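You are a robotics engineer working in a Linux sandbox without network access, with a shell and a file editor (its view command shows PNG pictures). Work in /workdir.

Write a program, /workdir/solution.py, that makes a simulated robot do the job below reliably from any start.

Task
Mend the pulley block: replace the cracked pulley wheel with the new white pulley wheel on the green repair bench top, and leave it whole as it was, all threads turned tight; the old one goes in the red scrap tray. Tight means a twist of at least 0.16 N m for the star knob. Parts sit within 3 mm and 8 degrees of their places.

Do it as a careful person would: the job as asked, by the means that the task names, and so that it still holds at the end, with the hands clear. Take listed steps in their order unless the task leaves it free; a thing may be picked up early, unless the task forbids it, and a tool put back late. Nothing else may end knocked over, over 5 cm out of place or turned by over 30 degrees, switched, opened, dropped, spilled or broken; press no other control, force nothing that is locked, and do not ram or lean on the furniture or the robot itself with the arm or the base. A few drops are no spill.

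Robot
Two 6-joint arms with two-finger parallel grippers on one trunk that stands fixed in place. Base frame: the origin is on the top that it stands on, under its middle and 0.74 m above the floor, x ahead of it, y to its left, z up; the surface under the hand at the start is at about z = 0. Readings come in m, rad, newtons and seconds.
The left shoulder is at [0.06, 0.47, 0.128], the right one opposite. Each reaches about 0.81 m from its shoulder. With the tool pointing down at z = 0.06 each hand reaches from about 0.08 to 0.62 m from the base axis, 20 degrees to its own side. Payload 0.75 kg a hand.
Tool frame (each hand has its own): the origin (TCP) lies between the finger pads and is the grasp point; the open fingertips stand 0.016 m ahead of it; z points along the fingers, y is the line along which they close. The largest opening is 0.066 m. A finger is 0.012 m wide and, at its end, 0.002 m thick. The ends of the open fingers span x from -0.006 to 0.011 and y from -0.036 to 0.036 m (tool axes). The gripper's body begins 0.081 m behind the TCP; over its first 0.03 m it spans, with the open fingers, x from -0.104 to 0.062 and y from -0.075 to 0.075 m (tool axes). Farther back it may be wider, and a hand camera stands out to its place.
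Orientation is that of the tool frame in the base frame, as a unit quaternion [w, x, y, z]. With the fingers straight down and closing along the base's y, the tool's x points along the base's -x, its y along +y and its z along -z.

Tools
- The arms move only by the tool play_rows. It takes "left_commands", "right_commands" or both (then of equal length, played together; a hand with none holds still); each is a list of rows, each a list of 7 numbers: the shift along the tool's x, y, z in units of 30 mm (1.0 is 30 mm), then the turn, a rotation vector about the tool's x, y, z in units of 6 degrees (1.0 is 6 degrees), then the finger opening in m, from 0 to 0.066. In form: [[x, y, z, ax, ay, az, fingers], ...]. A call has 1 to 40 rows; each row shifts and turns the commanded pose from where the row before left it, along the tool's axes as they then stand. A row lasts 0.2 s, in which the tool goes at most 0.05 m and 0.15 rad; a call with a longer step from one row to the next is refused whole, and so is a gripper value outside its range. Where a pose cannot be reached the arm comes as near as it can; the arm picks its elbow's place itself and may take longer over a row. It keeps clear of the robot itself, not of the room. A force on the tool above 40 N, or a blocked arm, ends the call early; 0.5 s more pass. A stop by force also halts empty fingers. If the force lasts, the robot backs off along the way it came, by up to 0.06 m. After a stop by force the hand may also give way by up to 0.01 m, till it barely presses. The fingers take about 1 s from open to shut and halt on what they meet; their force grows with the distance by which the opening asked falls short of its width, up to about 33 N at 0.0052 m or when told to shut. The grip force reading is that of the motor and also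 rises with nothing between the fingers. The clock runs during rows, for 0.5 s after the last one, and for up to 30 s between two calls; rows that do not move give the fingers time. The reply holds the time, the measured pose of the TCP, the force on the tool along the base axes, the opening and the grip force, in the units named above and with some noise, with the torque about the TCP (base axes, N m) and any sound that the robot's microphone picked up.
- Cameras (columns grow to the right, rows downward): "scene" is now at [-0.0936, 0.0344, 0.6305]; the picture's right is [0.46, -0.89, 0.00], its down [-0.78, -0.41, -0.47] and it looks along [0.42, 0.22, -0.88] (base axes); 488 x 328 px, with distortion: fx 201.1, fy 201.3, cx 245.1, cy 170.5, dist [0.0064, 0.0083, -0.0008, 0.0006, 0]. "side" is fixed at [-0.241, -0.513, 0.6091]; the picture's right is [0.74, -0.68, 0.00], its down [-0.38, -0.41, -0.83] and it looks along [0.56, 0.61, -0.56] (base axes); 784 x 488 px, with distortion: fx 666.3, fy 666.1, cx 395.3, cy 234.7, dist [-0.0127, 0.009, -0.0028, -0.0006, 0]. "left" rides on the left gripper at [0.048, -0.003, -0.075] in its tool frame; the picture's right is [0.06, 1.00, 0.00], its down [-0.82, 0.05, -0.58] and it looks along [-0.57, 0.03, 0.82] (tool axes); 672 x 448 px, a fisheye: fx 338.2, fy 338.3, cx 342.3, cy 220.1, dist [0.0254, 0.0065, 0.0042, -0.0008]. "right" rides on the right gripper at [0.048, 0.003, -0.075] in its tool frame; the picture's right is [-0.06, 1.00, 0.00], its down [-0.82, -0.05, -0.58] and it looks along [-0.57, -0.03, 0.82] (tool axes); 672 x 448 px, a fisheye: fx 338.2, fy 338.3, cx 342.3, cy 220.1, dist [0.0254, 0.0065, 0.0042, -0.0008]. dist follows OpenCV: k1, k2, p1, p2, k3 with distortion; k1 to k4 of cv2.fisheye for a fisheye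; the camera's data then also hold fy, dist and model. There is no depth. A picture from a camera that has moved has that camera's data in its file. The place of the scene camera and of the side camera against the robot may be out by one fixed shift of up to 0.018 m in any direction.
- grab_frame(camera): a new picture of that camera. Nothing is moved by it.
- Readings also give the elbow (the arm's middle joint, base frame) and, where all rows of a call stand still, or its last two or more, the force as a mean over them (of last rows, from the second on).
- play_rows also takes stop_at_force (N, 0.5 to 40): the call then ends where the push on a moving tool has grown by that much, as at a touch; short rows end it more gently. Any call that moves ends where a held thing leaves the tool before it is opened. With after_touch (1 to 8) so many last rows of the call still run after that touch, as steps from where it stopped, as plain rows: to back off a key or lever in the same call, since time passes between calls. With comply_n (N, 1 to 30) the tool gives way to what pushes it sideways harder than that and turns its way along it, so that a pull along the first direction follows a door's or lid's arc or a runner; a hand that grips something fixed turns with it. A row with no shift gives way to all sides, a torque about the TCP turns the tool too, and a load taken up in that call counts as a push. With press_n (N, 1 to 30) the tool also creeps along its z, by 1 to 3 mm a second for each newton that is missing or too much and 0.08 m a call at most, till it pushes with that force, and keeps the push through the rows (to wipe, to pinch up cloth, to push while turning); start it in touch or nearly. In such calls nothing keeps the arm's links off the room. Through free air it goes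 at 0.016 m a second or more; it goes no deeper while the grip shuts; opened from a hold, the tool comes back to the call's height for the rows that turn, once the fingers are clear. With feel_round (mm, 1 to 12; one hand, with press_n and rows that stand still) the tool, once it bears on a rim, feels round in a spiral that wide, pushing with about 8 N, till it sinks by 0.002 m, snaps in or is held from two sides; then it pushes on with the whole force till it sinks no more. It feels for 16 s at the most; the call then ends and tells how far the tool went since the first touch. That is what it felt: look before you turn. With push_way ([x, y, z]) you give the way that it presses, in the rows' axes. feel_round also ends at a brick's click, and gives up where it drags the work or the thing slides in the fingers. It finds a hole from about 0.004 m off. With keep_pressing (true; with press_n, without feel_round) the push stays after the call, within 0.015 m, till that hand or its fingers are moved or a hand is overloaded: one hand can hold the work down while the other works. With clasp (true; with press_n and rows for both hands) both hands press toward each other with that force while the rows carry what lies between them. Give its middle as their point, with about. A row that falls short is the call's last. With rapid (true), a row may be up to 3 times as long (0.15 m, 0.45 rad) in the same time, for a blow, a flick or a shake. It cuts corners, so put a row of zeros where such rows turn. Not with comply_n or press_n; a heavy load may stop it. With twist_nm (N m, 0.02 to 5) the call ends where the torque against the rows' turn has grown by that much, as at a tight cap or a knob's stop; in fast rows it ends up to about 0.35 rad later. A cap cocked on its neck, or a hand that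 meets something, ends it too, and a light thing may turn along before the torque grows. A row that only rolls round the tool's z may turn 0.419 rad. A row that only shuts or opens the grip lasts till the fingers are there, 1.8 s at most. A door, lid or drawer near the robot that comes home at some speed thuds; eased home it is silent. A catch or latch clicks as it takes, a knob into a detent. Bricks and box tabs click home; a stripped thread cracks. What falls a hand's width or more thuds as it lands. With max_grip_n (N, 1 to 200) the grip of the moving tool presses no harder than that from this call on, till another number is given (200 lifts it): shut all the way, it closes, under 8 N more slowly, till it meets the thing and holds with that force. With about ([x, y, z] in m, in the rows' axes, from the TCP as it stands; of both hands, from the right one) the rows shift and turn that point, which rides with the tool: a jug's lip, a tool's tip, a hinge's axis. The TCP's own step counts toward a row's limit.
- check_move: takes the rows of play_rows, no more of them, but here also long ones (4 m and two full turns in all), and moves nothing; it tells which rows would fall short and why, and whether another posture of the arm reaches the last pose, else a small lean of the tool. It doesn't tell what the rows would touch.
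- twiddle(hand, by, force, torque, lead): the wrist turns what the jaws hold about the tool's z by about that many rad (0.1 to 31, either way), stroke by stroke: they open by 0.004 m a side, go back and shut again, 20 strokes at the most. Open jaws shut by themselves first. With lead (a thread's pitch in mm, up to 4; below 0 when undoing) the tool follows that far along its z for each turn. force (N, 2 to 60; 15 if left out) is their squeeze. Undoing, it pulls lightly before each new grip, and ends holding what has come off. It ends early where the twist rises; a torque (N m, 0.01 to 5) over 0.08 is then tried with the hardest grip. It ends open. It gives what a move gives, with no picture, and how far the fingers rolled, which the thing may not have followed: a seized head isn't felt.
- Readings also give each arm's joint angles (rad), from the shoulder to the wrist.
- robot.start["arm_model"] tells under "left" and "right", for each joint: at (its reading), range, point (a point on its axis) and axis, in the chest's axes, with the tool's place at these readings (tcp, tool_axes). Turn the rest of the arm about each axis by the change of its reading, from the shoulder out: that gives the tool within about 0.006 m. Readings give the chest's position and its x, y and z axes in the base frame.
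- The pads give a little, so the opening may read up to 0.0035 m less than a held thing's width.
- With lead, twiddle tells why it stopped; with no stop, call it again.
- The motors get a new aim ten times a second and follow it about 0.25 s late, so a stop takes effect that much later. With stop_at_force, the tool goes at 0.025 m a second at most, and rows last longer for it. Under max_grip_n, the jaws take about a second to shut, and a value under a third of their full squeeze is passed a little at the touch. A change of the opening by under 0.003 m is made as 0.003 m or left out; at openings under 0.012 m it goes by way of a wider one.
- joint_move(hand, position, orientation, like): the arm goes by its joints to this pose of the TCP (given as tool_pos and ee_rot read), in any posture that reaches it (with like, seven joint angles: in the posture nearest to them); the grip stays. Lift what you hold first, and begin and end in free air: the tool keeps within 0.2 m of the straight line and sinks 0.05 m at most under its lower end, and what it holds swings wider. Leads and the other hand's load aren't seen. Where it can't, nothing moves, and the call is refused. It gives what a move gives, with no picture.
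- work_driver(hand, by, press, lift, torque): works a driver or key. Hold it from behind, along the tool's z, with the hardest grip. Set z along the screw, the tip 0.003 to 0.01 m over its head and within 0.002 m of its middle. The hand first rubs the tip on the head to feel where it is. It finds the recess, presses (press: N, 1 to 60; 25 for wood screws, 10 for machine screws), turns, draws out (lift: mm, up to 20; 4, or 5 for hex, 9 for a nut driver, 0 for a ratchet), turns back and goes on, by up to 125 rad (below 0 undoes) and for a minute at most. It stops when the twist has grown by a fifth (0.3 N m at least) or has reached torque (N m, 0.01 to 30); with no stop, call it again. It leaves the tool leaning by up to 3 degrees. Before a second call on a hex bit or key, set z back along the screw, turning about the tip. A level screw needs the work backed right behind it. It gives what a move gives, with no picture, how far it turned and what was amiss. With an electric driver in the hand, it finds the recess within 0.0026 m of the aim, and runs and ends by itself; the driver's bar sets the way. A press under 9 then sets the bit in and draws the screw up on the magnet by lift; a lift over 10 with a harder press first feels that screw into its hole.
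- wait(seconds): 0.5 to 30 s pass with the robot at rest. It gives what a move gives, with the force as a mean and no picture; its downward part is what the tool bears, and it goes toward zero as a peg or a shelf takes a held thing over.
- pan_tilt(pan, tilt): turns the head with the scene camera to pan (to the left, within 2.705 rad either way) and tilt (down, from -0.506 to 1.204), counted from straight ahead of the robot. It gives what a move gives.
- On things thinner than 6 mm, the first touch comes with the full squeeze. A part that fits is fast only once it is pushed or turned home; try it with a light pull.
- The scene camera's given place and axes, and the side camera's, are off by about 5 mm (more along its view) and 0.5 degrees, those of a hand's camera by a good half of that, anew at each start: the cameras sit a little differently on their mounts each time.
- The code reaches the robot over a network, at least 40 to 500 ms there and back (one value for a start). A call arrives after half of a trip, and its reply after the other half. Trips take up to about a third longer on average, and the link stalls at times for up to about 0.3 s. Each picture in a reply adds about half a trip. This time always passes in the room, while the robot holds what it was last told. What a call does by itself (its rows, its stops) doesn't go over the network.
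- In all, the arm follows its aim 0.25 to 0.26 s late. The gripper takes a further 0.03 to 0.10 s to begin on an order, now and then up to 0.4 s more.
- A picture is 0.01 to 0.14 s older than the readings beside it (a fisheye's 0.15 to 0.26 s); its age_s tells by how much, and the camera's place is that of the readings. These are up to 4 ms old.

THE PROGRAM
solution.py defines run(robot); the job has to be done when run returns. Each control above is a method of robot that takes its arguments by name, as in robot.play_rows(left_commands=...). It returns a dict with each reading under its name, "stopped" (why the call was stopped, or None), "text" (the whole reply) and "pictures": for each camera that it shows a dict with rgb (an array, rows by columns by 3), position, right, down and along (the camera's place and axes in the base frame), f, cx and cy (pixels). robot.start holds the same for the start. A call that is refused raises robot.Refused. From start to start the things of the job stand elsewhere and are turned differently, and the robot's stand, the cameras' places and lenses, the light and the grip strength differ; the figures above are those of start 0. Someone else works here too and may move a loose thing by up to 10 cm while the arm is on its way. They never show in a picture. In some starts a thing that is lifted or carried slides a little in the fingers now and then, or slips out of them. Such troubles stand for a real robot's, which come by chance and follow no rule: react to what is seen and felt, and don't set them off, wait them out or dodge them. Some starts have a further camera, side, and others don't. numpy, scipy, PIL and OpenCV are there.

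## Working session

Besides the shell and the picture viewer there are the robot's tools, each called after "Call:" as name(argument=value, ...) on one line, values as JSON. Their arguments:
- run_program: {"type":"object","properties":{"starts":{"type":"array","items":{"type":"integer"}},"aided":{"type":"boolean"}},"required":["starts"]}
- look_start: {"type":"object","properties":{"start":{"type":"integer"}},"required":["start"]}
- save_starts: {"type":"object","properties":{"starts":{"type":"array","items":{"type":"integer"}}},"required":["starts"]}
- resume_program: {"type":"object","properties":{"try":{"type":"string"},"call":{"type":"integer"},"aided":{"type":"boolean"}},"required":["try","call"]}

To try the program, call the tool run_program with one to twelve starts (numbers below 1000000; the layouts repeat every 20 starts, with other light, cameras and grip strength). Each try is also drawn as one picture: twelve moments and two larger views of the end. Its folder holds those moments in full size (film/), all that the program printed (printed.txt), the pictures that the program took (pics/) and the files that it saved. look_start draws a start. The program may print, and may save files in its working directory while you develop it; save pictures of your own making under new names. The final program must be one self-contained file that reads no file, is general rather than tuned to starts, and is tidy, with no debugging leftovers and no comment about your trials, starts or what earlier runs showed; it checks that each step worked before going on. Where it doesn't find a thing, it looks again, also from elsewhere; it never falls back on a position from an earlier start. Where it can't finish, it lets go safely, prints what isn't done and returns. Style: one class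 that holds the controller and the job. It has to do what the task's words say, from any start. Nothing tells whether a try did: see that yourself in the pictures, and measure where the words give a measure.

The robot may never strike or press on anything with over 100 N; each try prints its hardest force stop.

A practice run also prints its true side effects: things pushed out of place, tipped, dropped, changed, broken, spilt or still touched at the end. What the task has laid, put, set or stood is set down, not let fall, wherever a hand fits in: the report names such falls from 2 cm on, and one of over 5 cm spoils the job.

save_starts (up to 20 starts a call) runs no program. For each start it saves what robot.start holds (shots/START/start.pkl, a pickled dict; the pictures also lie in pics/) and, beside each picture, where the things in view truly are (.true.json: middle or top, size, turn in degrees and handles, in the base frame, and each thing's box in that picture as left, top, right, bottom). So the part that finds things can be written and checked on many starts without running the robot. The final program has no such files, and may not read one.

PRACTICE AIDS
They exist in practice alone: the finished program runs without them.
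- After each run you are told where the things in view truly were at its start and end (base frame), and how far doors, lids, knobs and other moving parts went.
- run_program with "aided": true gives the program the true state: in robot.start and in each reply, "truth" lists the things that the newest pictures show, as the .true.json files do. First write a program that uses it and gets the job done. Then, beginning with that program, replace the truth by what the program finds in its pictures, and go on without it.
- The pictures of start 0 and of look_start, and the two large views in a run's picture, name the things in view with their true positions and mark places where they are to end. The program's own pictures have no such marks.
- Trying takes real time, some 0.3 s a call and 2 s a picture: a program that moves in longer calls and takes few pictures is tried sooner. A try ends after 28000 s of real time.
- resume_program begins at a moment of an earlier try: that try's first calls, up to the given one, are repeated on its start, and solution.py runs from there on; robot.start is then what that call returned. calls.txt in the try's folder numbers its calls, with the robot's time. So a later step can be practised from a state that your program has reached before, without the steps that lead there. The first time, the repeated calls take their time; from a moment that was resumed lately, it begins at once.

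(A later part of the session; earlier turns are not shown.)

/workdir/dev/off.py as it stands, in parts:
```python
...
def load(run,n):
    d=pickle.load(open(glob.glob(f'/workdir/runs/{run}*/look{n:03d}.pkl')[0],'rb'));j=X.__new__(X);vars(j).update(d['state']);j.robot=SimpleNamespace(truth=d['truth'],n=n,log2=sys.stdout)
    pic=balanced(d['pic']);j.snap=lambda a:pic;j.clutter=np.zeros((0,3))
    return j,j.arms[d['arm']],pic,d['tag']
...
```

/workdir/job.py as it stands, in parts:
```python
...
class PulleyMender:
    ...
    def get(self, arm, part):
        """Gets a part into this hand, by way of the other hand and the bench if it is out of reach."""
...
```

```bash
cd /workdir && sed -n 900,1400p solution.py
```

```text
    def camera(self, arm):
        return self.tool(arm) @ self.mount(arm)

    def finger_mask(self, arm, pic):
        """The pixels that the fingers cover."""
        mask = np.zeros(pic['rgb'].shape[:2], np.uint8)
        for s in (-1, 1):
            rim = [(0.0181, 0.09, -0.034), (0.0138, 0.0131, -0.009), (0.0095, 0, TIP), (-0.0009, 0, TIP),
                   (-0.0189, 0.005, -0.034), (-0.04, 0.008, -0.08), (-0.04, 0.09, -0.08)]
            rim = np.array(rim) * [1, s, 1] + [0, s * arm.width / 2, 0]
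            rim = np.vstack([np.linspace(a, b, 8) for a, b in zip(rim, np.roll(rim, -1, 0))])
            cv2.fillPoly(mask, [project(pic, apply(inv(self.mount(arm)), rim)).astype(np.int32)], 1)
        return widened(mask, 9)

    def see_fingers(self, arm, pic):
        """Measures how the camera sits on the hand from the outline of the empty fingers."""
        points, tangents = finger_edges(arm.width)
        x, prior = arm.calibration[6:12], np.diag(self.SPREAD[6:12] ** -2)
        for reach in (25, 15, 10, 6, 4):
            pixels, normal = normals(pic, arm.mount @ pose(x[:3], x[3:]), points, tangents)
            offsets = np.arange(-reach - 4, reach + 4.01, 0.5)
            colours = profiles(pic, pixels, normal, offsets)
            rise = gaussian_filter1d(np.log(colours.mean(2) + 10), 2, axis=1, order=1) * np.exp(-(offsets / reach) ** 2)
            offset, good = refine_edge(colours, offsets, rise[:, 8:-8].argmax(1) + 8)
            edges = SimpleNamespace(pixels=(pixels + offset[:, None] * normal)[good], normal=normal[good])
            x, information, r = robust_step(
                lambda v: misfit(pic, arm.mount @ pose(v[:3], v[3:]), points[good], edges), x, prior, reach / 6)
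        if (abs(r) < 0.6).sum() > 0.7 * len(points):
            arm.finger_views.append((x, information))
            self.calibrate(arm)

    def solids(self, without=()):
        """The model of everything known, in the world."""
        return CRADLE + [s for part in self.parts.values() if not part.lost and not any(part is p for p in without)
                         for s in placed(self.where(part), SHAPES[part.kind])]

    def where(self, part):
        for arm in self.arms.values():
            if arm.held is part:
                return self.tool(arm) @ part.in_hand
        return part.T

    @staticmethod
    def coarse_turn(pic, camera, solids, hidden, span):
        """Turns the camera so that the model's colours fall best on the picture's."""
        rows, columns = hidden.shape
        grid = np.mgrid[2:columns:7, 2:rows:7]
        D = rays(pic, grid.reshape(2, -1).T)
        who = cast(solids, camera[:3, 3], D @ camera[:3, :3].T)[1]
        near = widened((who >= 0).reshape(grid.shape[1:]), 5).ravel()
        material, D = np.array([s.material for s in solids] + [0])[who][near], D[near]
        tints = cv2.GaussianBlur(tint(pic['rgb']), (0, 0), 1.5)
        alike = np.exp(-0.5 * (((tints[:, :, None] - TINTS) / [0.25, 0.18, 0.25]) ** 2).sum(-1))
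        alike[hidden] = 0.35
        alike = np.pad(alike, ((1, 1), (1, 1), (0, 0)), constant_values=0.35)
        best = np.zeros(3)
        for step, n in ((0.04, span), (0.0133, 2)):
            turns = best + np.mgrid[-n:n + 1, -n:n + 1, -min(n, 4):min(n, 4) + 1].reshape(3, -1).T * step
            pixels = project(pic, np.einsum('nj,gjk->gnk', D, Rotation.from_rotvec(turns).as_matrix()))
            column, row = np.moveaxis((np.rint(pixels).astype(int) + 1).clip(0, [columns + 1, rows + 1]), -1, 0)
            best = turns[alike[row, column, material].mean(1).argmax()]
        return camera @ pose(turn=best)

    def see_block(self, arm, pic):
        """Locates the hand's camera against the block and adds that view to the arm's calibration."""
        camera, hidden = self.camera(arm), self.finger_mask(arm, pic)
        solids = self.solids(without=[part for part in self.parts.values() if not part.seated])
        wanted = [i for i, s in enumerate(solids) if MATERIALS[s.material] in ('lime', 'cradle')]
        rough = len(arm.views) < 3
        if rough:
            camera = self.coarse_turn(pic, camera, solids, hidden, 4 if arm.views else 7)
        prior = np.diag(np.repeat([0.02, 0.1] if rough else [0.003, 0.015], 3) ** -2)
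        x = np.zeros(6)
        for reach in (12, 8, 5, 3, 3) if rough else (6, 3, 3):
            edges = match_edges(pic, camera @ pose(x[:3], x[3:]), solids, wanted, reach, hidden)
            if edges is None or len(edges.points) < 40:
                return False
            x, information, r = robust_step(
                lambda v: misfit(pic, camera @ pose(v[:3], v[3:]), edges.points, edges), x, prior, 0.2 * reach)
        if (abs(r) < 1).sum() < 0.6 * edges.tried:
            return False
        covariance = inv(information + 1e-2 * prior) + np.diag(np.repeat([0.0003, 0.002], 3) ** 2)
        arm.views.append((arm.q, camera @ pose(x[:3], x[3:]), np.linalg.cholesky(inv(covariance)).T))
        self.calibrate(arm)
        return True

    def calibrate(self, arm):
        def residuals(c):
            mount = self.mount(arm, c)
            return np.concatenate([root @ twist(inv(seen) @ self.tool(arm, q, c) @ mount)
                                   for q, seen, root in arm.views] + [c / self.SPREAD])

        for _ in range(2):
            r, J = jacobian(residuals, arm.calibration)
            information, slope = J.T @ J, J.T @ r
            for x, finger_information in arm.finger_views[-3:]:
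                information[6:12, 6:12] += finger_information
                slope[6:12] += finger_information @ (arm.calibration[6:12] - x)
            arm.calibration = arm.calibration - solve(information, slope)

    def see_wheels(self, arm, pic):
        """Notes how brown the block's two wheels are; the cracked one is not white."""
        view = viewed(pic, self.camera(arm), self.finger_mask(arm, pic), self.solids())
        for end in (-1, 1):
            self.brownness[end] += coloured(view, 'brown', 0.025, (0, end * AXLE_Y, 0.045)).sum()

    def see_plate(self, arm):
        """Measures where the axle under the hand stands, as the block has some play in its cradle."""
        plate = self.parts['plate']
        view, axle = self.look(arm, plate), pose((0, np.sign(self.tool(arm)[1, 3]) * AXLE_Y, 0))
        solids = placed(inv(axle), SHAPES['plate'])
        poses = poses_about(axle, [0.002, 0.002, 0, 0, 0, 0], [0.0004] * 6)
        scores = edge_scores(view, [s for s in solids if norm(s.T[:2, 3]) < 0.01], axle, poses)
        T, share = fit_rims(view, solids, poses[scores.argmax()], np.array([0.001, 0.001, 0, 0, 0, 0.005]))
        plate.T = T @ inv(axle) if share > 0.46 else pose()
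        self.plate_seen_by = arm
        return view

    def see_held(self, arm):
        """Measures how the held part sits between the fingers."""
        part = arm.held
        view, solids, T = self.look(arm, part), SHAPES[part.kind], raised(self.where(part), -slack(part) / 2)
        spans = [0.012, 0, 0.005 + slack(part) / 2, 0, 0, 0]
        spread = [0.003, 0.0004, 0.002, 0, 0.005, 0.03 * (part.kind in YAW_SEARCH)]
        found, share = best_pose(view, solids, T, spans, [0.0005] * 6, spread)
        if share < 0.8:
            spans[4], spread[4] = 0.42, 0.05
            tilted, more = best_pose(view, solids, T, spans, [0.0007] * 3 + [0.06] * 3, spread)
            tilt = abs(twist(inv(T) @ tilted)[4])
            if more > share + 0.1 + 0.3 * tilt and (part.kind != 'knob' or tilt > 0.08):
                found, share = tilted, more
        if share > 0.45:
            part.in_hand = inv(self.tool(arm)) @ found
        return view

    def fit_part(self, view, part, T, reach=0.004):
        """The upright pose near T that fits a part best, and the share of its edges that show there."""
        (span, step), view.solids = YAW_SEARCH.get(part.kind, (0, 1)), self.solids([part])
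        return best_pose(view, SHAPES[part.kind], T, [reach, reach, 0, 0, 0, span], [0.0008] * 5 + [step],
                         [0.002, 0.002, 0.0005, 0, 0, span])

    def locate(self, arm, part, half=0.05):
        """Looks for a part where it is thought to be, then on the bench round about; tells whether it was found."""
        view = self.look(arm, part)
        T, share = self.fit_part(view, part, part.T)
        if not part.seated and share < 0.75:
            others, tray = tops(view.solids), self.parts['tray']
            for score, guess in sightings(view.pic, view.camera, view.hidden, FACES[part.kind], part.T[:2, 3], half):
                if part is not tray and covers(FACES['tray'], apply(inv(tray.T), guess[:3, 3])):
                    guess = raised(guess, TRAY_FLOOR)
                if score > 0.35 and part_clearance(guess, part.kind, others[others[:, 2] > 0.006]) > -0.004:
                    T, share = max((T, share), self.fit_part(view, part, guess, 0.003 + 0.05 * FACES[part.kind].a),
                                   key=lambda fit: fit[1])
        as_left = part.seated or part.kind != 'knob' and norm((T - part.T)[:3, 3]) < 0.005
        if share < (0.4 if as_left else 0.58):
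            return False
        part.T, part.lost = T, False
        self.clutter = self.clutter[~covers(FACES[part.kind], apply(inv(T), self.clutter), 0.025)]
        return True

    def is_seated(self, view, part):
        """Whether a part shows in its seat. A spacer's edges are too like those of the wheel under it to tell."""
        T, share = self.fit_part(view, part, self.resting(part), 0.002)
        if part.kind == 'spacer':
            share = sum(coloured(view, 'brass', radius, raised(T, z)[:3, 3]).sum()
                        for radius, z in ((0.008, 0.008), (0.01, 0.004))) / 15
        part.T, part.seated, part.lost = (T, True, False) if share > 0.4 else (part.T, False, True)
        return part.seated

    def is_bare(self, view, part, T):
        """Whether the bench is bare where the held part is to go; what stands there is noted as clutter."""
        grid = square_grid((0, 0, 0), 0.105, 0.003).reshape(-1, 3)
        points, eye = apply(T, grid[covers(FACES[part.kind], grid, 0.014)]), view.camera[:3, 3]
        ways = (points - eye) / norm(points - eye, axis=1)[:, None]
        pixels = project(view.pic, apply(inv(view.camera), points))
        behind = cast([grown(s, 0.003) for s in self.solids()], eye, ways)[1] >= 0
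        seen = inside(pixels, view.hidden) & ~behind
        column, row = pixels[seen].astype(int).T
        strange = points[seen][~looks_like(view.pic, 'bench')[row, column]]
        if len(strange) < 10:
            return True
        self.clutter = np.vstack([self.clutter, strange + [0, 0, 0.03]])
        return False

    # ---- the bench ----

    def add_part(self, name, kind, T, seated=True):
        """A part has a pose, a seat in the block and, if it is a knob, some turn of its thread engaged."""
        self.parts[name] = SimpleNamespace(kind=kind, label=name if isinstance(name, str) else kind, T=T, seat=T,
                                           seated=seated, lost=False, in_hand=None, spot=None, thread=THREAD)

    def survey(self):
        """Finds the block, the tray, the new wheel and the free bench with the scene camera."""
        self.parts = {}
        self.add_part('plate', 'plate', pose())
        self.add_part('cover', 'cover', pose((0, 0, 0.054), (0, 0, np.pi / 2)))
        for end in (-1, 1):
            for kind, z in (('wheel', 0.028), ('spacer', 0.046), ('washer', 0.062), ('knob', 0.071)):
                self.add_part((kind, end), kind, pose((0, end * AXLE_Y, z), (0, 0, np.pi / 2)))
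        self.call_on(None)
        for pan, tilt in ((0, 1.0), (0.4, 0.8), (-0.4, 0.8)):
            view = self.overview(pan, tilt, pose())
            (score, cover), (tray_score, tray), (wheel_score, wheel) = (
                sightings(view.pic, view.camera, view.hidden, FACES[kind], (0.25, 0), 0.42, floor)[0]
                for kind, floor in (('cover', 0.054), ('tray', 0), ('wheel', 0)))
            block, share = best_pose(view, self.solids(), pose((*cover[:2, 3], 0), (0, 0, heading(cover) - np.pi / 2)),
                                     [0.016, 0.012, 0, 0, 0, 0.2], [0.002] * 5 + [0.02], [0.003, 0.003, 0, 0, 0, 0.03])
            if min(score + 0.15, tray_score, wheel_score) > 0.85 and share > 0.3:
                break
        else:
            raise RuntimeError('the block, the tray and the new wheel were not all seen')
        self.world = inv(block)
        for arm in self.arms.values():
            arm.base = self.world
        self.add_part('tray', 'tray', self.world @ tray, False)
        self.add_part('new wheel', 'wheel', self.world @ wheel, False)
        self.map_bench(view.pic, self.world @ view.camera)

    def overview(self, pan, tilt, base):
        """A picture from the head, with its camera's pose for this pose of the base."""
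        self.note(self.robot.pan_tilt(pan=pan, tilt=tilt))
        pic = balanced(self.robot.grab_frame(camera='scene')['pictures']['scene'])
        return viewed(pic, base @ camera_pose(pic), np.zeros(pic['rgb'].shape[:2], bool), [])

    def map_bench(self, pic, camera):
        """Notes where the bench is bare, and takes all else that is not a part for a steep heap."""
        grid = square_grid((0, 0, 0), MAP_HALF, MAP_CELL)
        green = from_above(pic, camera, 2.0 * looks_like(pic, 'bench') - 1, grid)
        ways = (grid - camera[:3, 3]).reshape(-1, 3)
        known = cast(self.solids(), camera[:3, 3], ways / norm(ways, axis=1)[:, None])[1].reshape(green.shape) >= 0
        strange = opened((green < 0) & (distance_transform_edt(~known) > 4), 2)
        depth = distance_transform_edt(strange) * MAP_CELL
        heaps = (grid + (0.015 + 2.7 * depth)[..., None] * [0, 0, 1])[strange & (depth < 0.1)]
        self.clutter = np.vstack([heaps, tops(self.columns())])
        self.bare = (green != 0) & ~strange
        self.spots = grid[::2, ::2][distance_transform_edt(self.bare)[::2, ::2] * MAP_CELL > 0.035]

    def columns(self):
        """The head's post and the arms' feet, with the margin that the robot keeps from them."""
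        feet = [(0, 0)] + [arm.pivots[0][:2] for arm in self.arms.values()]
        return placed(self.base(self.arms['left']), [solid('cyl', 0.045, 0, 0, 0.2, 'black', (*at, 0)) for at in feet])

    def obstacles(self, without=()):
        held = [arm.held for arm in self.arms.values()]
        return np.vstack([self.clutter, tops(self.solids(without=[*without, *held]))])

    def stretch(self, arm, T):
        """Distance from the shoulder to the wrist with the tool at this pose."""
        return norm(apply(T, np.array([0, 0, -0.2])) - apply(self.base(arm), arm.pivots[1]))

    def drawn_in(self, arm, T, stretch):
        """This pose, or the nearest one on its level that stretches the arm no farther than that."""
        way = (apply(self.base(arm), arm.pivots[0]) - T[:3, 3]) * [1, 1, 0]
        while self.stretch(arm, T) > stretch:
            T = pose(0.002 * way / norm(way)) @ T
        return T

    def bearing(self, arm, T):
        """The direction in which a pose lies from an arm's foot, in the base frame."""
        x, y, _ = apply(inv(self.base(arm)), T[:3, 3]) - arm.pivots[0]
        return np.arctan2(y, x)

    def facing(self, arm, T, roll=0.0):
        """Joint readings whose first and last bring a tool that points down in line with T, near this roll."""
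        q = arm.at.copy()
        q[0] += arm.axes[0, 2] * (self.bearing(arm, T) - self.bearing(arm, self.base(arm) @ arm.home))
        spin = heading(self.base(arm) @ self.forward(arm, q)[0]) - heading(T)
        q[5] = roll + wrapped(q[5] + arm.roll_sign * spin - roll)
        return q

    def posture(self, arm, T):
        """Joint readings that reach a pose comfortably, with the hand's body clear of the arm's foot, or None."""
        seed = self.facing(arm, T)
        q = self.joints_for(arm, T, seed) if 0.17 < self.stretch(arm, T) < 0.588 and abs(seed[5]) < 2.6 else None
        if q is None or abs(q[5]) > 2.2:
            return None
        body = apply(self.forward(arm, q)[0], np.array([0, 0, -0.07]))
        berth = np.interp(body[2], [0.15, 0.19], [0.17, 0.085]) + min(0.039 * abs(seed[5]), 0.027)
        return q if norm((body - arm.pivots[0])[:2]) > berth else None

    def can_reach(self, arm, *poses):
        return all(self.posture(arm, T) is not None for T in poses)

    def clearance(self, arm, T, points):
        if not arm.held:
            return hand_clearance(T, arm.opening, points)
        sunk = raised(stood_up(T @ arm.held.in_hand, arm.held.kind), 0.005 - slack(arm.held))
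        return min(hand_clearance(T, arm.width, points), part_clearance(sunk, arm.held.kind, points))

    def travel(self, arm, goal):
        """Takes the hand, pointing down, over all that stands in the way to the goal."""
        start, points = self.tool(arm), self.obstacles()
        if not self.can_reach(arm, goal):
            raise RuntimeError(f'a place is out of reach of the {arm.name} arm')
        swing = self.bearing(arm, goal) - self.bearing(arm, start)
        spin = arm.roll_sign * (self.facing(arm, start, arm.q[5])[5] - self.facing(arm, goal)[5])
        way = goal[:3, 3] - start[:3, 3]
        count = int(np.ceil(max(norm(way[:2]) / 0.022, abs(swing + spin) / 0.11, 1)))
        path = []
        for share in np.arange(count + 1) / count:
            T = pose(start[:3, 3] + share * way)
            T = downward(T[:3, 3], heading(start) + self.bearing(arm, T) - self.bearing(arm, start) + share * spin)
            T[2, 3] = max(T[2, 3], TIP + 0.04)
            while T[2, 3] < 0.14 and self.clearance(arm, raised(T, -0.005), points) < 0.012:
                T[2, 3] += 0.005
            path.append(T)
        heights = maximum_filter1d([T[2, 3] for T in path], 3)
        self.move(arm, *(self.drawn_in(arm, raised(T, z - T[2, 3]), 0.598) for T, z in zip(path, heights)), goal)

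    def rest(self, arm):
        """Takes an arm out of the way, to its own side."""
        place = apply(self.base(arm), arm.pivots[0] * [1, 1, 0] + [0.2, -0.08 * arm.side, 0.2])
        if norm(self.tool(arm)[:3, 3] - place) > 0.03:
            self.travel(arm, downward(place, heading(self.base(arm)) - arm.side * np.pi / 4))

    def call_on(self, arm):
        for other in self.arms.values():
            if other is not arm:
                self.rest(other)

    def learn_arm(self, arm):
        """Calibrates an arm from views of the block."""
        self.call_on(arm)
        self.see_fingers(arm, balanced(self.robot.start['pictures'][arm.name]))
        s, along = arm.side, -arm.side * np.pi / 2
        views = [((0, 0.09, 0.18), 0), ((-0.09, 0.03, 0.15), 1.57), ((0, 0.16, 0.1), 0), ((0.03, 0.09, 0.15), -0.6),
                 ((0, 0, 0.135), 0), ((-0.05, 0.1, 0.2), 0.6), ((-0.03, 0.14, 0.14), 0.3), ((0.02, 0.05, 0.18), -0.3)]
        for (x, y, z), turn in views:
            self.travel(arm, self.drawn_in(arm, downward((x, s * y, z), along + s * turn), 0.57))
            pic = self.snap(arm)
            self.see_fingers(arm, pic)
            if self.see_block(arm, pic):
                self.see_wheels(arm, pic)
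            if len(arm.views) >= 5 and arm.finger_views:
                return
        raise RuntimeError(f'the {arm.name} hand did not get a good sight of the block')

    def grasps(self, arm, kind, T):
        """The hand's reachable poses on a part that stands at T, the best first."""
        grip, options = GRIPS[kind], []
        points = self.obstacles(without=[part for part in self.parts.values() if part.T is T])
        for turn in np.arange(0, 2 * np.pi - 0.01, grip.symmetry):
            G = T @ pose(turn=(0, 0, turn)) @ grip.tool
            q = self.posture(arm, raised(G, 0.04))
            if q is not None and self.can_reach(arm, G):
                options.append((min(hand_clearance(G, grip.opening, points), 0.02) - 0.003 * abs(q[5]), G))
        return [G for _, G in sorted(options, key=lambda option: -option[0])]

    def over_seat(self, arm, part):
        """The hand's pose on a part in its seat, with the fingers across the block."""
        seat = self.parts['plate'].T @ part.seat
        return downward(seat[:3, 3], heading(seat) - (arm.side + 1) * np.pi / 2) @ np.diag([-1.0, 1, -1, 1])

    def free_spot(self, part, arms):
        """A pose near the block where these arms can put a part down and take it again."""
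        kept = [tops(placed(p.spot, SHAPES[p.kind])) for p in self.parts.values()
                if p.spot is not None and p is not part]
        kept += [tops(placed(T, SHAPES['wheel'])) for T in self.exchange if len(arms) == 1]
        gone = [p for p in self.parts.values() if p is part or p.seated and p.kind == 'knob' != part.kind]
        points, grip = np.vstack([self.obstacles(without=gone), *kept]), GRIPS[part.kind]
        spans = np.array([norm((self.spots - apply(self.base(arm), arm.pivots[0]))[:, :2], axis=1) for arm in arms])
        order = norm(self.spots - (0 if part.spot is None else part.spot[:3, 3]), axis=1).argsort()
        spots = self.spots[order[((spans > 0.2) & (spans < 0.545))[:, order].all(0)]]
        turns = np.radians([-90, -45, 0, -135])
        for room, far in ((0.025, 0.26), (0.014, 0.28), (0.01, 0.5)):
            for spot in spots[norm(spots, axis=1) < far]:
                near = points[abs(points - spot)[:, :2].max(1) < 0.16]
                poses = [next((T for T in (pose(spot, (0, 0, arm.side * turn)) for turn in turns)
                               if part_clearance(T, part.kind, near) > 1.6 * room
                               and hand_clearance(T @ grip.tool, grip.opening, near) > room
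                               and self.can_reach(arm, T @ grip.tool)), None) for arm in arms]
                if all(T is not None for T in poses):
                    return poses[0]
        raise RuntimeError('there is no room on the bench')

    # ---- stray parts ----

    def search(self, part):
        """Finds a part that is not where it was thought to be, and sees that it stands where it can be taken."""
        if part.lost and part.kind != 'tray' and norm((part.T - part.seat)[:2, 3]) < 0.03 and self.fell_home(part):
            return
        for _ in range(5):
            part.lost = True
            arm, upright = self.find(part)
            scrapped = part.kind == 'cracked' and self.in_tray(arm, part) and upright
            if scrapped or part.kind == 'tray' or upright and self.has_room(part, self.grasps(arm, part.kind, part.T)):
                part.lost, self.scrapped = False, self.scrapped or scrapped
                return
            self.bring_out(arm, part)
        raise RuntimeError(f'the {part.label} does not come to stand on the bench')

    def in_tray(self, arm, part):
        """Whether a hand's camera shows the tray round a part."""
        tray = self.parts['tray']
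        return (norm((part.T - tray.T)[:2, 3]) < 0.2 and self.locate(arm, tray, 0.13)
                and abs(apply(inv(tray.T), part.T[:3, 3])[:2]).max() < 0.04)

    def bring_out(self, arm, part):
        """Gets a part out into the open from where it lies; it has to be sought again after that."""
        part.lost = True
        self.call_on(arm)
        G, room = self.stray_grasp(arm, part)
        if room < 0.002 and part.kind != 'knob' and stood_up(part.T, part.kind)[2, 3] < 0.007:
            self.drag_out(arm, part)
        else:
            self.pick_stray(arm, part, G)
            self.tip_out(arm)

    def nearer_arm(self, place):
        return min(self.arms.values(), key=lambda arm: self.stretch(arm, downward(place, 0)) - 0.1 * (arm is self.main))

    def with_clues(self, view, part):
        """Notes for each pixel whether it speaks for a part (1), against it (-1) or tells nothing (0): the robot
        hides it, or what was there before may have the part's colour too."""
        rows, columns = view.hidden.shape
        guises, eye = GUISES[MATERIALS[FACES[part.kind].material]], view.camera[:3, 3]
        grid = np.mgrid[1:rows:3, 1:columns:3][::-1]
        view.solids = self.solids([part]) + self.columns()
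        view.rays = rays(view.pic, grid.reshape(2, -1).T) @ view.camera[:3, :3].T
        view.depth, who = cast(view.solids, eye, view.rays)
        cluttered = on_map(widened(~self.bare, 5), eye + view.rays * view.depth[:, None])

        def unexplained(colours):
            alike = np.array([bool(GUISES[MATERIALS[s.material]] & colours) for s in view.solids])
            doubtful = np.where(who < 0, cluttered, alike[who]).reshape(grid.shape[1:])
            doubtful = cv2.resize(doubtful.astype(np.uint8), (columns, rows))
            return taken_for(view.pic['tint'], colours) & ~widened(doubtful, 7)

        own, telling = taken_for(view.pic['tint'], guises), unexplained(guises)
        if part.kind == 'spacer':
            telling |= widened(own, 13) & unexplained(SHEEN)
        against = opened(~own & ~telling, 31 if FACES[part.kind].hole else 1)
        view.clues = (1.0 * opened(telling, 3 if view.pic['model'] == 'fisheye' else 1) - against) * ~view.hidden
        return view

    def look_round(self, part, place):
        """Views of a place from up to three sides."""
        arm, points, views = self.nearer_arm(place), self.obstacles(), []
        self.call_on(arm)
        arm.opening = arm.opening if arm.held else OPEN
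        for yaw in self.bearing(arm, pose(place)) + np.array([-1.2, 0, 1.2]) * np.sign(self.rolled(arm) or 1):
            for z in (0.125, 0.15, 0.19):
                T = self.drawn_in(arm, downward((*place[:2], z), yaw) @ pose((0.045, 0, 0)), 0.58)
                if self.can_reach(arm, T) and self.clearance(arm, raised(T, -0.015), points) > 0.012:
                    self.travel(arm, T)
                    views.append(self.with_clues(self.look(arm, part), part))
                    break
        return views

    def lookouts(self, part):
        """Views in which to seek a part: from where it was, from the head, then from all round the block."""
        yield part.T[:3, 3], self.look_round(part, part.T[:3, 3]), 0.25
        self.call_on(None)
        yield np.zeros(3), [self.with_clues(self.overview(0, 1.1, self.world), part)], 0.45
        for place in np.array([(0, 0, 0), (0.08, 0.2, 0), (-0.1, 0.2, 0), (-0.1, -0.15, 0), (0.08, -0.15, 0)]):
            yield place, self.look_round(part, place), 0.25

    def find(self, part):
        """Finds the pose in which a part lies; gives the arm that has seen it, and whether it is upright."""
        for centre, views, half in self.lookouts(part):
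            for place in likely_places(views, part.kind, centre, half, self.bare) if views else []:
                close = views
                if norm((place - centre)[:2]) > 0.03 or len(views) < 2:
                    close = self.look_round(part, place)
                for spot in likely_places(close, part.kind, place, 0.04, self.bare) if len(close) > 1 else []:
                    T, overlap = lying_pose(close, part.kind, spot)
                    sure = overlap > 0.65
                    upright = self.upright_pose(part, T, close, sure) if overlap > 0.45 else None
                    if upright is not None or sure:
                        part.T = T if upright is None else upright
                        return self.nearer_arm(centre if close is views else place), upright is not None
        raise RuntimeError(f'the {part.label} is nowhere to be seen')

    def upright_pose(self, part, T, views, sure):
        """The pose in which a part stands if the edges near its silhouette's pose T are an upright one's, or None."""
        upright = stood_up(T, part.kind)
        upright[2, 3] = support(self.solids([part]), upright[:3, 3])
        fits = [self.fit_part(view, part, upright, 0.008) for view in views]
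        level = sure and part.kind != 'knob' and T[2, 2] > 0.97 and abs(T[2, 3] - upright[2, 3]) < 0.005
        if np.median([share for _, share in fits]) < (0.45 if level else 0.62):
            return None
        return max(fits, key=lambda fit: fit[1])[0]

    def has_room(self, part, grasps):
        """Whether an upright part stands on the bench, with room for the hand in one of these grasps."""
        points = self.obstacles([part])
        return part.T[2, 3] < 0.007 and any(hand_clearance(G, GRIPS[part.kind].opening, points) > 0.001 for G in grasps)

    def stray_grasp(self, arm, part):
        """The hand's pose on a part however it lies, leaning clear of things and so that the part can be stood up,
        and the room that the hand has there."""
        centre, axis = apply(part.T, middle(part.kind)), part.T[:3, 2]
        floor, points = stood_up(part.T, part.kind)[2, 3], self.obstacles()
        points = points[(norm((points - centre)[:, :2], axis=1) > 0.009) & (points[:, 2] > floor + 0.003)]
        way, count = (part.T[:3, 0], 2) if part.kind == 'cover' else (axis, 24)
        options = []
        for yaw in np.arctan2(way[1], way[0]) + np.arange(count) * 2 * np.pi / count:
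            for lean in np.linspace(-LEAN, LEAN, 5):
                G = downward(centre, yaw) @ pose(turn=(0, lean, 0)) @ pose((-PAD_X, 0, -0.006))
                G = raised(G, max(floor + 0.002 - lowest(placed(G, FINGERTIPS)), 0))
                if self.can_reach(arm, G, raised(G, 0.05)):
```

```bash
cd /workdir && sed -n 1400,1902p solution.py
```

```text
                if self.can_reach(arm, G, raised(G, 0.05)):
                    askew = np.arccos(np.clip(-axis @ G[:3, 2], -1, 0.76)) + 0.2 * abs(lean) + 2 * abs(axis @ G[:3, 1])
                    room = min(hand_clearance(raised(G, z), GRIPS[part.kind].opening, points) for z in (0, 0.02))
                    options.append(((room > 0.002) + min(room, 0.004 + room / 4, 0.007) - 0.003 * askew, G, room))
        if not options:
            raise RuntimeError(f'the {part.label} is out of reach')
        return max(options, key=lambda option: option[0])[1:]

    def pick_stray(self, arm, part, G):
        arm.opening = min(GRIPS[part.kind].opening + 0.004, OPEN)
        self.travel(arm, raised(G, 0.05))
        self.lower_round(arm, part, G)
        if self.grip(arm, 0) < 0.006:
            raise RuntimeError(f'the fingers did not close on the {part.label}')
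        part.in_hand = inv(self.tool(arm)) @ part.T
        arm.held, arm.hold = part, 0.01
        self.move(arm, raised(G, 0.045), step=0.008)

    def drag_out(self, arm, part):
        """Draws a part that the fingers cannot get round into the open, with the shut fingertips on its top."""
        points, level, angles = self.obstacles(), stood_up(part.T, part.kind), np.arange(24) * np.pi / 12
        points = points[points[:, 2] > TRAY_FLOOR + 0.0005]
        way = max(0.04 * np.c_[np.cos(angles), np.sin(angles), 0 * angles], key=lambda way: sum(
            min(part_clearance(pose(share * way) @ level, part.kind, points), 0.03) for share in (0.1, 0.3, 0.6, 1)))
        top = apply(part.T, middle(part.kind)) + (0, 0, middle(part.kind)[2])
        hands = [downward(top, yaw) @ pose((-PAD_X, 0, -TIP)) for yaw in angles]
        hands = [G for G in hands if self.can_reach(arm, raised(G, 0.04), pose(way) @ raised(G, 0.04))]
        if not hands:
            raise RuntimeError(f'the {part.label} is out of reach')
        G, arm.opening = max(hands, key=lambda G: hand_clearance(G, 0, points)), 0.0
        self.travel(arm, raised(G, 0.04))
        self.move(arm, raised(G, 0.002), step=0.012, stop_at_force=22)
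        self.move(arm, raised(G, -0.004), pose(way) @ raised(G, -0.004), step=0.005, learn=False)
        part.T = pose(way) @ part.T
        self.move(arm, pose(way) @ raised(G, 0.04), step=0.012)

    def tip_out(self, arm):
        """Puts a stray part down on open bench, as nearly upright as the hand can lean."""
        part, points = arm.held, self.obstacles()
        spans = norm((self.spots - apply(self.base(arm), arm.pivots[0]))[:, :2], axis=1)
        spots = self.spots[(spans > 0.28) & (spans < 0.47)]
        room = KDTree(points[:, :2]).query(spots[:, :2])[0]
        for spot in spots[(0.1 * norm(spots, axis=1) - room.clip(0, 0.13)).argsort()]:
            hands = [tipped(part, spot, yaw) for yaw in np.arange(12) * np.pi / 6]
            hands = [G for G in hands if self.can_reach(arm, G, raised(G, 0.05))]
            if hands:
                break
        else:
            raise RuntimeError('there is no room on the bench')
        G = max(hands, key=lambda G: min(self.clearance(arm, G, points), hand_clearance(G, OPEN, points), 0.03)
                - 0.003 * abs(self.posture(arm, G)[5]))
        self.call_on(arm)
        self.travel(arm, raised(G, 0.05))
        self.move(arm, raised(G, 0.008), step=0.012)
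        self.move(arm, G, step=0.004, learn=False)
        part.T, arm.held = pose(spot), None
        self.grip(arm, min(arm.width + 0.02, OPEN))
        self.move(arm, raised(G, 0.05), step=0.012)

    def fell_home(self, part):
        """Whether a part that slipped over its axle is now on that axle."""
        view = self.visit(self.main, part)
        part.thread = 0.0
        return self.is_seated(view, part)

    # ---- handling ----

    def reaches(self, arm, part):
        if part.seated:
            return self.stretch(arm, downward(part.T[:3, 3] * [1, 1, 0] + [0, 0, 0.13], 0)) < 0.585
        return bool(self.grasps(arm, 'cracked' if part.kind == 'tray' else part.kind, part.T))

    def resting(self, part):
        """A part's pose on its axle; a knob stands as high as its thread is undone."""
        undone = THREAD - np.clip(part.thread, 0, THREAD) if part.kind == 'knob' else 0
        return raised(self.parts['plate'].T @ part.seat, undone * LEAD)

    def lose(self, arm):
        part = arm.held
        part.T, part.lost, arm.held = self.where(part), True, None
        self.plate_seen_by = None
        return part

    def lower_round(self, arm, part, G):
        """Brings the open fingers down round a part from just above it."""
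        self.settle(arm, raised(G, FACES[part.kind].z1 + TIP + 0.01 - GRIPS[part.kind].tool[2, 3]), 0.0015, 0.004)
        self.move(arm, raised(G, 0.001), step=0.012, stop_at_force=22)
        self.settle(arm, G, 0.0012, 0.0011)
        if self.tool(arm)[2, 3] > G[2, 3] + 0.003:
            raise RuntimeError(f'the fingers did not get down round the {part.label}')

    def take(self, arm, part, G):
        self.lower_round(arm, part, G)
        self.close_on(arm, part)

    def close_on(self, arm, part):
        if abs(self.grip(arm, 0) - GRIPS[part.kind].width) > 0.003:
            raise RuntimeError(f'the fingers did not close on the {part.label}')
        x, _, z = apply(inv(self.tool(arm)), part.T[:3, 3])
        part.in_hand, part.seated = pose((x, 0, z)) @ np.diag([-1.0, 1, -1, 1]), False
        arm.held, arm.hold = part, GRIPS[part.kind].width

    def let_go(self, arm, floor):
        """Opens the fingers and draws them up clear of the part, which stands at this height."""
        part = arm.held
        T = self.where(part)
        part.T, arm.held = pose((*T[:2, 3], floor), (0, 0, heading(T))), None
        self.play(arm, [self.poised(arm, self.tool(arm))], still=0)
        self.grip(arm, GRIPS[part.kind].opening)
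        self.rise(arm, max(floor + FACES[part.kind].z1, AXLE_TOP if part.seated else 0.032))

    def rise(self, arm, top):
        """Lifts the fingertips, and what they hold, straight up to above this height."""
        foot = self.where(arm.held)[2, 3] + 0.006 - slack(arm.held) if arm.held else self.tool(arm)[2, 3] - TIP
        if foot < top + 0.011:
            self.move(arm, raised(self.tool(arm), top + 0.012 - foot), step=0.006 if arm.held else 0.012)

    def hand_for(self, arm, T):
        """The tool's pose that brings the held part to T."""
        return T @ inv(arm.held.in_hand)

    def set_down(self, arm, T):
        """Lowers the held part until it stands at T; the aim sinks on for as long as the hand follows it."""
        goal, aim, drop, before = self.hand_for(arm, T), 0.005, 0.0, np.inf
        for _ in range(8):
            height = aim - self.move(arm, raised(goal, aim), step=0.004 if drop else 0.008, learn=False)[2]
            if height < 0.0018 or before - height < 0.3 * drop:
                break
            drop = min(max(height, aim - height) + 0.001, 0.0075)
            aim, before = aim - drop, height
        if self.where(arm.held)[2, 3] > T[2, 3] + 0.003:
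            self.see_held(arm)
        if self.where(arm.held)[2, 3] > T[2, 3] + 0.004:
            raise RuntimeError(f'the {arm.held.label} did not come all the way down')

    def park(self, arm, *takers):
        """Puts the held part on the bench, within reach of these other arms too."""
        part = arm.held
        self.call_on(arm)
        for _ in range(5):
            T = self.free_spot(part, [arm, *takers])
            self.travel(arm, raised(T, 0.04) @ GRIPS[part.kind].tool)
            if self.is_bare(self.see_held(arm), part, T):
                break
        else:
            raise RuntimeError(f'no bare place was found for the {part.label}')
        self.set_down(arm, T)
        self.let_go(arm, 0)
        part.spot = None
        if not self.locate(arm, part):
            self.search(part)

    def fetch(self, arm, part):
        """Picks a part up from the bench."""
        for _ in range(5):
            options, before = self.grasps(arm, part.kind, part.T), part.T
            if not options:
                raise RuntimeError(f'the {part.label} is out of reach of the {arm.name} arm')
            self.call_on(arm)
            arm.opening = GRIPS[part.kind].opening
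            self.travel(arm, raised(options[0], 0.04))
            if not self.locate(arm, part):
                self.search(part)
                continue
            G = pose(part.T[:3, 3] - before[:3, 3]) @ options[0]
            G = self.lined_up(part, G) if part.kind in YAW_SEARCH else G
            if norm(part.T[:3, 3] - before[:3, 3]) < 0.012 and self.has_room(part, [G]):
                return self.take(arm, part, G)
            options = self.grasps(arm, part.kind, part.T)
            if options and not self.has_room(part, options):
                self.bring_out(arm, part)
                self.search(part)
        raise RuntimeError(f'the {part.label} does not stay in one place')

    @staticmethod
    def lined_up(part, G):
        """The grasp on a part whose heading is nearest to that of G."""
        grip = GRIPS[part.kind]
        steps = np.round((heading(G) - heading(part.T)) / grip.symmetry)
        return part.T @ pose(turn=(0, 0, steps * grip.symmetry)) @ grip.tool

    def above_seat(self, arm, part, top):
        """Takes the open hand over a part's seat, the fingertips above this height; gives the grasp there."""
        self.call_on(arm)
        arm.opening = GRIPS[part.kind].opening
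        G = self.over_seat(arm, part) @ GRIPS[part.kind].tool
        self.travel(arm, raised(G, top + TIP + 0.012 - G[2, 3]))
        return G

    def visit(self, arm, part):
        """Looks at the axle of a part from above."""
        self.above_seat(arm, part, AXLE_TOP + 0.025 * part.lost)
        return self.see_plate(arm)

    def take_off(self, arm, part):
        """Takes a part off its axle."""
        if part.kind == 'knob':
            self.unscrew(arm, part)
        else:
            self.visit(arm, part)
            part.T = self.resting(part)
            self.take(arm, part, self.over_seat(arm, part) @ GRIPS[part.kind].tool)
        self.plate_seen_by = None
        self.rise(arm, AXLE_TOP)

    def get(self, arm, part):
        """Gets a part into this hand, by way of the other hand and the bench if it is out of reach."""
        other = self.helper if arm is self.main else self.main
        if not (part.seated or self.reaches(arm, part) or self.reaches(other, part)):
            self.search(part)
        if not self.reaches(arm, part):
            (self.take_off if part.seated else self.fetch)(other, part)
            self.park(other, arm)
        (self.take_off if part.seated else self.fetch)(arm, part)

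    def thread_on(self, arm, T, nudge):
        """Brings the held part over the axle's end, in line with its seat T, and lowers it by a few millimetres."""
        over = pose((*nudge, AXLE_TOP - T[2, 3])) @ T
        self.rise(arm, AXLE_TOP - 0.004)
        self.settle(arm, self.hand_for(arm, raised(over, 0.004 + slack(arm.held))), 0.0025, 0.005)
        self.see_held(arm)
        self.settle(arm, self.hand_for(arm, raised(over, 0.004)), 0.0006, 0.002)
        for depth in (0.002, 0.005, 0.0065):
            error = self.move(arm, self.hand_for(arm, raised(over, -depth)), step=0.003, learn=False)[2]
            if depth + error > 0.004 or error < -0.003:
                break

    def fit(self, arm):
        """Puts the held part on its axle."""
        part, T = arm.held, self.over_seat(arm, arm.held)
        self.travel(arm, self.hand_for(arm, raised(T, AXLE_TOP + 0.007 + slack(part) - T[2, 3])))
        self.plate_seen_by = None
        for nudge in NUDGES:
            self.thread_on(arm, T, nudge)
            self.see_held(arm)
            if self.where(part)[2, 3] < AXLE_TOP - 0.0028:
                break
        else:
            raise RuntimeError(f'the {part.label} did not go on its axle')
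        self.set_down(arm, pose((*nudge / 2, 0)) @ T)
        part.seated = True
        self.let_go(arm, T[2, 3])
        if not self.is_seated(self.see_plate(arm), part):
            raise RuntimeError(f'the {part.label} is not seen in its place')

    # ---- knobs ----

    @staticmethod
    def rolled(arm):
        """How far the wrist is rolled, clockwise from above."""
        return arm.roll_sign * arm.q[5]

    def roll(self, arm, angle, start=None, **options):
        """Rolls the tool clockwise from above; before that, the fingers move and the command goes to this start."""
        count = int(np.ceil(abs(angle) / 0.41))
        rows = [arm.command] if abs(arm.width - arm.opening) > 0.01 and not arm.held else []
        rows += [] if start is None else [start]
        start = rows[-1] if rows else arm.command
        rows += [start @ pose(turn=(0, 0, angle * (k + 1) / count)) for k in range(count)]
        return self.play(arm, rows, **options)

    def reach_knob(self, arm, part):
        """Lowers the open fingers round a knob on its axle."""
        part.T = pose(self.resting(part)[:3, 3], (0, 0, heading(part.T)))
        G = self.above_seat(arm, part, part.T[2, 3] + FACES['knob'].z1)
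        if not self.locate(arm, part):
            part.seated, part.lost = False, True
            raise RuntimeError('a knob is not seen on its axle')
        self.lower_round(arm, part, self.lined_up(part, G))

    def wind_back(self, arm, part, way):
        """Lets go of a knob and rolls back by whole lobes, to where a stroke in this direction begins."""
        arm.opening = GRIPS['knob'].opening
        part.T = raised(part.T, self.resting(part)[2, 3] - part.T[2, 3])
        here, G = self.tool(arm), downward((part.T @ GRIPS['knob'].tool)[:3, 3], heading(self.tool(arm)))
        start = self.poised(arm, raised(G, np.clip(1.5 * (G[2, 3] - here[2, 3]), -0.004, 0.004)))
        self.roll(arm, -way * LOBE * np.floor((way * self.rolled(arm) + STROKE / 2 + 0.17) / LOBE), start, still=0)

    def stroke(self, arm, part, angle, **options):
        """Grips a knob and turns it; tells whether it turned all the way."""
        arm.opening, before = 0 if arm.held else 0.028, self.rolled(arm)
        free = self.roll(arm, angle, still=1, max_grip_n=20 if arm.held else 15, **options)
        if arm.width < GRIPS['knob'].width - 0.003:
            raise RuntimeError('the fingers missed a knob')
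        part.thread += self.rolled(arm) - before
        return free

    def is_fast(self, arm):
        """Whether the held knob resists a light pull."""
        level = self.tool(arm)
        friction = 150 * np.ptp(self.leads(arm, level)[:, 1])
        for pull in (0.005, 0.008, 0.011):
            risen = pull - self.move(arm, raised(level, pull), step=0.003, learn=False)[2]
            if -self.force(arm) > friction + 3:
                break
            if risen > 0.003:
                return False
        self.move(arm, level, learn=False, still=1)
        return True

    def unscrew(self, arm, part):
        """Undoes a knob and ends holding it; the fingers never open within a little of the thread's end."""
        self.reach_knob(arm, part)
        for _ in range(14):
            if part.thread > 0.7:
                self.wind_back(arm, part, -1)
                angle = STROKE / 2 + self.rolled(arm)
                near_end = -1.5 < part.thread - angle < 0.9 and part.thread > 2
                self.stroke(arm, part, 1.5 - part.thread if near_end else -angle)
                continue
            part.T = raised(part.T, self.resting(part)[2, 3] - part.T[2, 3])
            self.close_on(arm, part)
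            if not self.is_fast(arm):
                return
            part.thread, part.seated, arm.held = 0.5, True, None
            self.wind_back(arm, part, -1)
            self.stroke(arm, part, -np.pi, twist_nm=0.25)
        raise RuntimeError('a knob does not come off')

    def start_thread(self, arm):
        """Sets the held knob on its axle and turns it until its thread has caught."""
        part, T = arm.held, self.over_seat(arm, arm.held)
        self.travel(arm, self.hand_for(arm, raised(T, AXLE_TOP + 0.007 + slack(part) - T[2, 3])))
        self.plate_seen_by = None
        for nudge in NUDGES:
            self.rise(arm, AXLE_TOP - 0.004)
            self.roll(arm, -STROKE / 2 - self.rolled(arm), still=1)
            self.thread_on(arm, pose(T[:3, 3], (0, 0, heading(self.where(part)))), nudge)
            if norm(part.in_hand[:2, 3]) > 0.003 or norm(part.in_hand[:2, 2]) > 0.07 or slack(part) < 0.011:
                raise RuntimeError('a knob sits askew in the fingers')
            part.thread = 0.0
            if self.stroke(arm, part, STROKE / 2 - self.rolled(arm), twist_nm=0.15) and self.is_fast(arm):
                part.T = pose((*self.where(part)[:2, 3] / 2 + T[:2, 3] / 2, self.resting(part)[2, 3]))
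                part.seated, arm.held = True, None
                return
            self.roll(arm, -STROKE / 2 - self.rolled(arm), still=1, twist_nm=0.25)
        raise RuntimeError('the thread of a knob does not catch')

    def tighten(self, arm, part):
        """Runs a knob down, the fingers being round it, and turns it tight in small steps."""
        idle = []
        for _ in range(12):
            self.wind_back(arm, part, 1)
            angle = min(STROKE / 2 - self.rolled(arm), max(THREAD - 1.4 - part.thread, 0.05))
            if self.stroke(arm, part, angle, twist_nm=0.15) and angle > 3:
                idle.append(self.torque(arm))
                continue
            rest = min(np.median(idle), 0.15) if idle else 0.06
            while self.rolled(arm) < STROKE / 2 + 0.25 and part.thread < THREAD + 4 * np.pi:
                self.stroke(arm, part, np.interp(self.torque(arm) - rest, [0.03, 0.06, 0.16], [0.2, 0.07, 0.045]))
                if self.torque(arm) > max(TIGHT, rest + 0.23):
                    return self.leave_knob(arm, part)
        raise RuntimeError('a knob does not get tight')

    def torque(self, arm):
        """The twist against a clockwise turn of the tool."""
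        return self.reply[arm.name + '_ft_torque'][2]

    def leave_knob(self, arm, part):
        """Lets go of a tight knob and sees that it sits on its washer."""
        part.thread = THREAD
        part.T = pose((*part.T[:2, 3], part.seat[2, 3]), (0, 0, heading(self.tool(arm))))
        self.roll(arm, -0.03, still=1)
        self.grip(arm, GRIPS['knob'].opening)
        self.rise(arm, part.T[2, 3] + FACES['knob'].z1)
        if not self.locate(arm, part) or norm(part.T[:3, 3] - part.seat[:3, 3]) > 0.003:
            raise RuntimeError('a knob is not seen in its place')

    # ---- the job ----

    def prepare(self):
        """Finds everything, gets to know both arms and shares out the bench."""
        self.survey()
        ends = [downward((0, end * AXLE_Y, 0.13), 0) for end in (-1, 1)]
        self.main, self.helper = sorted(self.arms.values(), key=lambda arm: max(self.stretch(arm, T) for T in ends))
        self.learn_arm(self.helper)
        self.learn_arm(self.main)
        self.end = max(self.brownness, key=self.brownness.get)
        if self.brownness[self.end] < 20 + 2 * self.brownness[-self.end]:
            raise RuntimeError('it is not clear which wheel is the cracked one')
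        old = self.parts['wheel', self.end]
        old.kind, old.label, self.parts['new wheel'].seat = 'cracked', 'cracked wheel', old.seat
        self.share_bench()

    def share_bench(self):
        """Keeps a place free for passing parts from hand to hand, and one for each part that is laid aside."""
        self.exchange = []
        with suppress(RuntimeError):
            self.exchange = [self.free_spot(self.parts['wheel', self.end], [self.main, self.helper])]
        for name in ('cover', ('knob', -1), ('knob', 1), ('washer', -1), ('washer', 1), ('spacer', self.end)):
            self.parts[name].spot = self.free_spot(self.parts[name], [self.main])

    def lay_aside(self, part):
        if part.spot is not None:
            self.get(self.main, part)
            self.park(self.main)

    def scrap(self, part):
        if self.scrapped:
            return
        tray = self.parts['tray']
        arm = max((self.main, self.helper), key=lambda arm: 2 * self.reaches(arm, tray) + self.reaches(arm, part))
        self.get(arm, part)
        for _ in range(4):
            before, options = tray.T, self.grasps(arm, 'cracked', pose(tray.T[:3, 3] * [1, 1, 0] + [0, 0, TRAY_FLOOR]))
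            if not options:
                raise RuntimeError('the tray is out of reach')
            self.call_on(arm)
            self.travel(arm, self.drawn_in(arm, raised(options[0], 0.05) @ pose((0.04, 0, 0)), 0.585))
            if not self.locate(arm, tray, 0.13):
                self.search(tray)
            elif norm(tray.T[:3, 3] - before[:3, 3]) < 0.035:
                break
        else:
            raise RuntimeError('the tray does not stay in one place')
        T = pose((*tray.T[:2, 3], TRAY_FLOOR), (0, 0, heading(options[0])))
        self.settle(arm, self.hand_for(arm, raised(T, 0.042)), 0.003, 0.004)
        self.see_held(arm)
        self.set_down(arm, T)
        self.let_go(arm, TRAY_FLOOR)
        if not self.locate(arm, part) or abs(apply(inv(tray.T), part.T[:3, 3])[:2]).max() > 0.035:
            part.lost = True
            raise RuntimeError('the cracked wheel is not seen in the tray')

    def put_back(self, part):
        arm = self.main
        if part.seated and part.kind == 'knob' and part.thread > np.pi:
            self.reach_knob(arm, part)
            return self.tighten(arm, part)
        if part.seated and part.kind != 'knob':
            return
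        if self.plate_seen_by is not arm and not part.seated:
            self.visit(arm, part)
        self.get(arm, part)
        if part.kind != 'knob':
            return self.fit(arm)
        self.start_thread(arm)
        self.tighten(arm, part)

    def free_hands(self):
        """Draws both hands clear of what they were at, and puts down what they hold."""
        for arm in self.arms.values():
            if not arm.held:
                self.grip(arm, min(OPEN, max(arm.width + 0.015, 0.036)))
            over_block = (abs(self.tool(arm)[:2, 3]) < [0.07, 0.13]).all()
            self.rise(arm, 0.108 if over_block and not arm.held else AXLE_TOP if over_block else 0.035)
            if arm.held:
                (self.tip_out if arm.held.lost else self.park)(arm)

    def persist(self, step, *part):
        """Does a step; where it goes wrong, gets back to known ground and tries again."""
        for attempt in range(8):
            try:
                if attempt:
                    self.free_hands()
                for missing in [p for p in self.parts.values() if p.lost]:
                    self.search(missing)
                return step(*part)
            except (RuntimeError, self.robot.Refused) as trouble:
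                print(f'Trying again, because {trouble}.')
        raise RuntimeError('that went wrong eight times')

    def steps(self):
        far, parts = -self.main.side, self.parts
        outer = [parts[kind, end] for kind in ('knob', 'washer') for end in (far, -far)]
        inner = [parts['cover'], parts['spacer', self.end]]
        return ([('take off', self.lay_aside, part) for part in outer + inner]
                + [('scrap', self.scrap, parts['wheel', self.end])]
                + [('fit', self.put_back, part) for part in [parts['new wheel'], *inner[::-1], *outer[2:], *outer[:2]]])

    def mend(self):
        undone = ['the whole job']
        try:
            self.persist(self.prepare)
            steps = self.steps()
            undone = [f'{verb} the {part.label}' for verb, _, part in steps]
            for _, step, part in steps:
                self.persist(step, part)
                undone.pop(0)
            self.call_on(None)
        except (RuntimeError, self.robot.Refused) as trouble:
            print(f"Stopped, because {trouble}. Not done: {', '.join(undone) or 'moving the arms away'}.")
            self.let_be()

    def let_be(self):
        """Leaves nothing in the hands, and the hands clear; what finds no free place is put down where it is."""
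        with suppress(RuntimeError, self.robot.Refused):
            self.free_hands()
        try:
            for arm in (arm for arm in self.arms.values() if arm.held):
                T = stood_up(self.where(arm.held), arm.held.kind)
                floor = support(self.solids([arm.held]), T[:3, 3])
                with suppress(RuntimeError):
                    self.move(arm, raised(self.tool(arm), floor - T[2, 3]), step=0.008, stop_at_force=15)
                self.lose(arm)
            self.free_hands()
            self.call_on(None)
        except (RuntimeError, self.robot.Refused) as trouble:
            print(f'The hands are not clear, because {trouble}.')


def run(robot):
    PulleyMender(robot).mend()
```

```bash
cd /workdir && sed -n '325,372p' runs/046_start284/calls.txt | cut -c1-200; python3 - <<'E'
import json,glob,numpy as np
for s in range(20):
    fs=glob.glob(f'shots/{s}/**/*scene*.true.json',recursive=True)
    if not fs: print(s,'none'); continue
    t=json.load(open(fs[0]))
    items=t if isinstance(t,list) else t.get('things',t)
    if isinstance(items,dict): items=[dict(v,name=k) for k,v in items.items()]
    ks=[i for i in items if 'knob' in i.get('name','')]
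    P=[np.array(k['middle']) for k in ks]
    def st(side): return max(np.linalg.norm([p[0]-0.06,p[1]-0.47*side,0.33-0.128]) for p in P)
    print(s,[p[:2].round(3).tolist() for p in P],'left %.3f right %.3f'%(st(1),st(-1)))
E
```

```text
325 616.8 s play_rows
326 619.0 s play_rows
327 622.8 s play_rows
328 622.9 s grab_frame
329 624.7 s play_rows
330 625.6 s play_rows
331 626.6 s play_rows
332 627.8 s play_rows
333 629.3 s play_rows
334 630.7 s play_rows
335 630.8 s grab_frame
336 633.0 s play_rows
337 634.1 s play_rows
338 634.9 s play_rows
339 635.9 s play_rows
340 637.5 s play_rows
341 637.6 s grab_frame
342 640.5 s play_rows
343 640.6 s grab_frame
344 641.8 s play_rows
345 643.8 s play_rows
346 646.0 s play_rows
347 647.0 s play_rows
348 650.0 s play_rows
349 654.2 s play_rows
350 654.2 s grab_frame
351 657.1 s play_rows
352 658.4 s play_rows
353 659.2 s play_rows
354 660.4 s play_rows
355 662.0 s play_rows
356 662.0 s grab_frame
357 665.7 s play_rows
358 665.8 s grab_frame
359 667.2 s play_rows
360 668.1 s play_rows
361 670.9 s play_rows
362 671.9 s play_rows
363 672.9 s play_rows
364 673.9 s play_rows
365 674.9 s play_rows
366 675.9 s play_rows
367 678.0 s play_rows
368 679.0 s play_rows
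369 682.0 s play_rows
370 685.5 s play_rows
371 685.6 s grab_frame
372 688.1 s play_rowsTraceback (most recent call last):
  File "<stdin>", line 9, in <module>
KeyError: 'middle'
```

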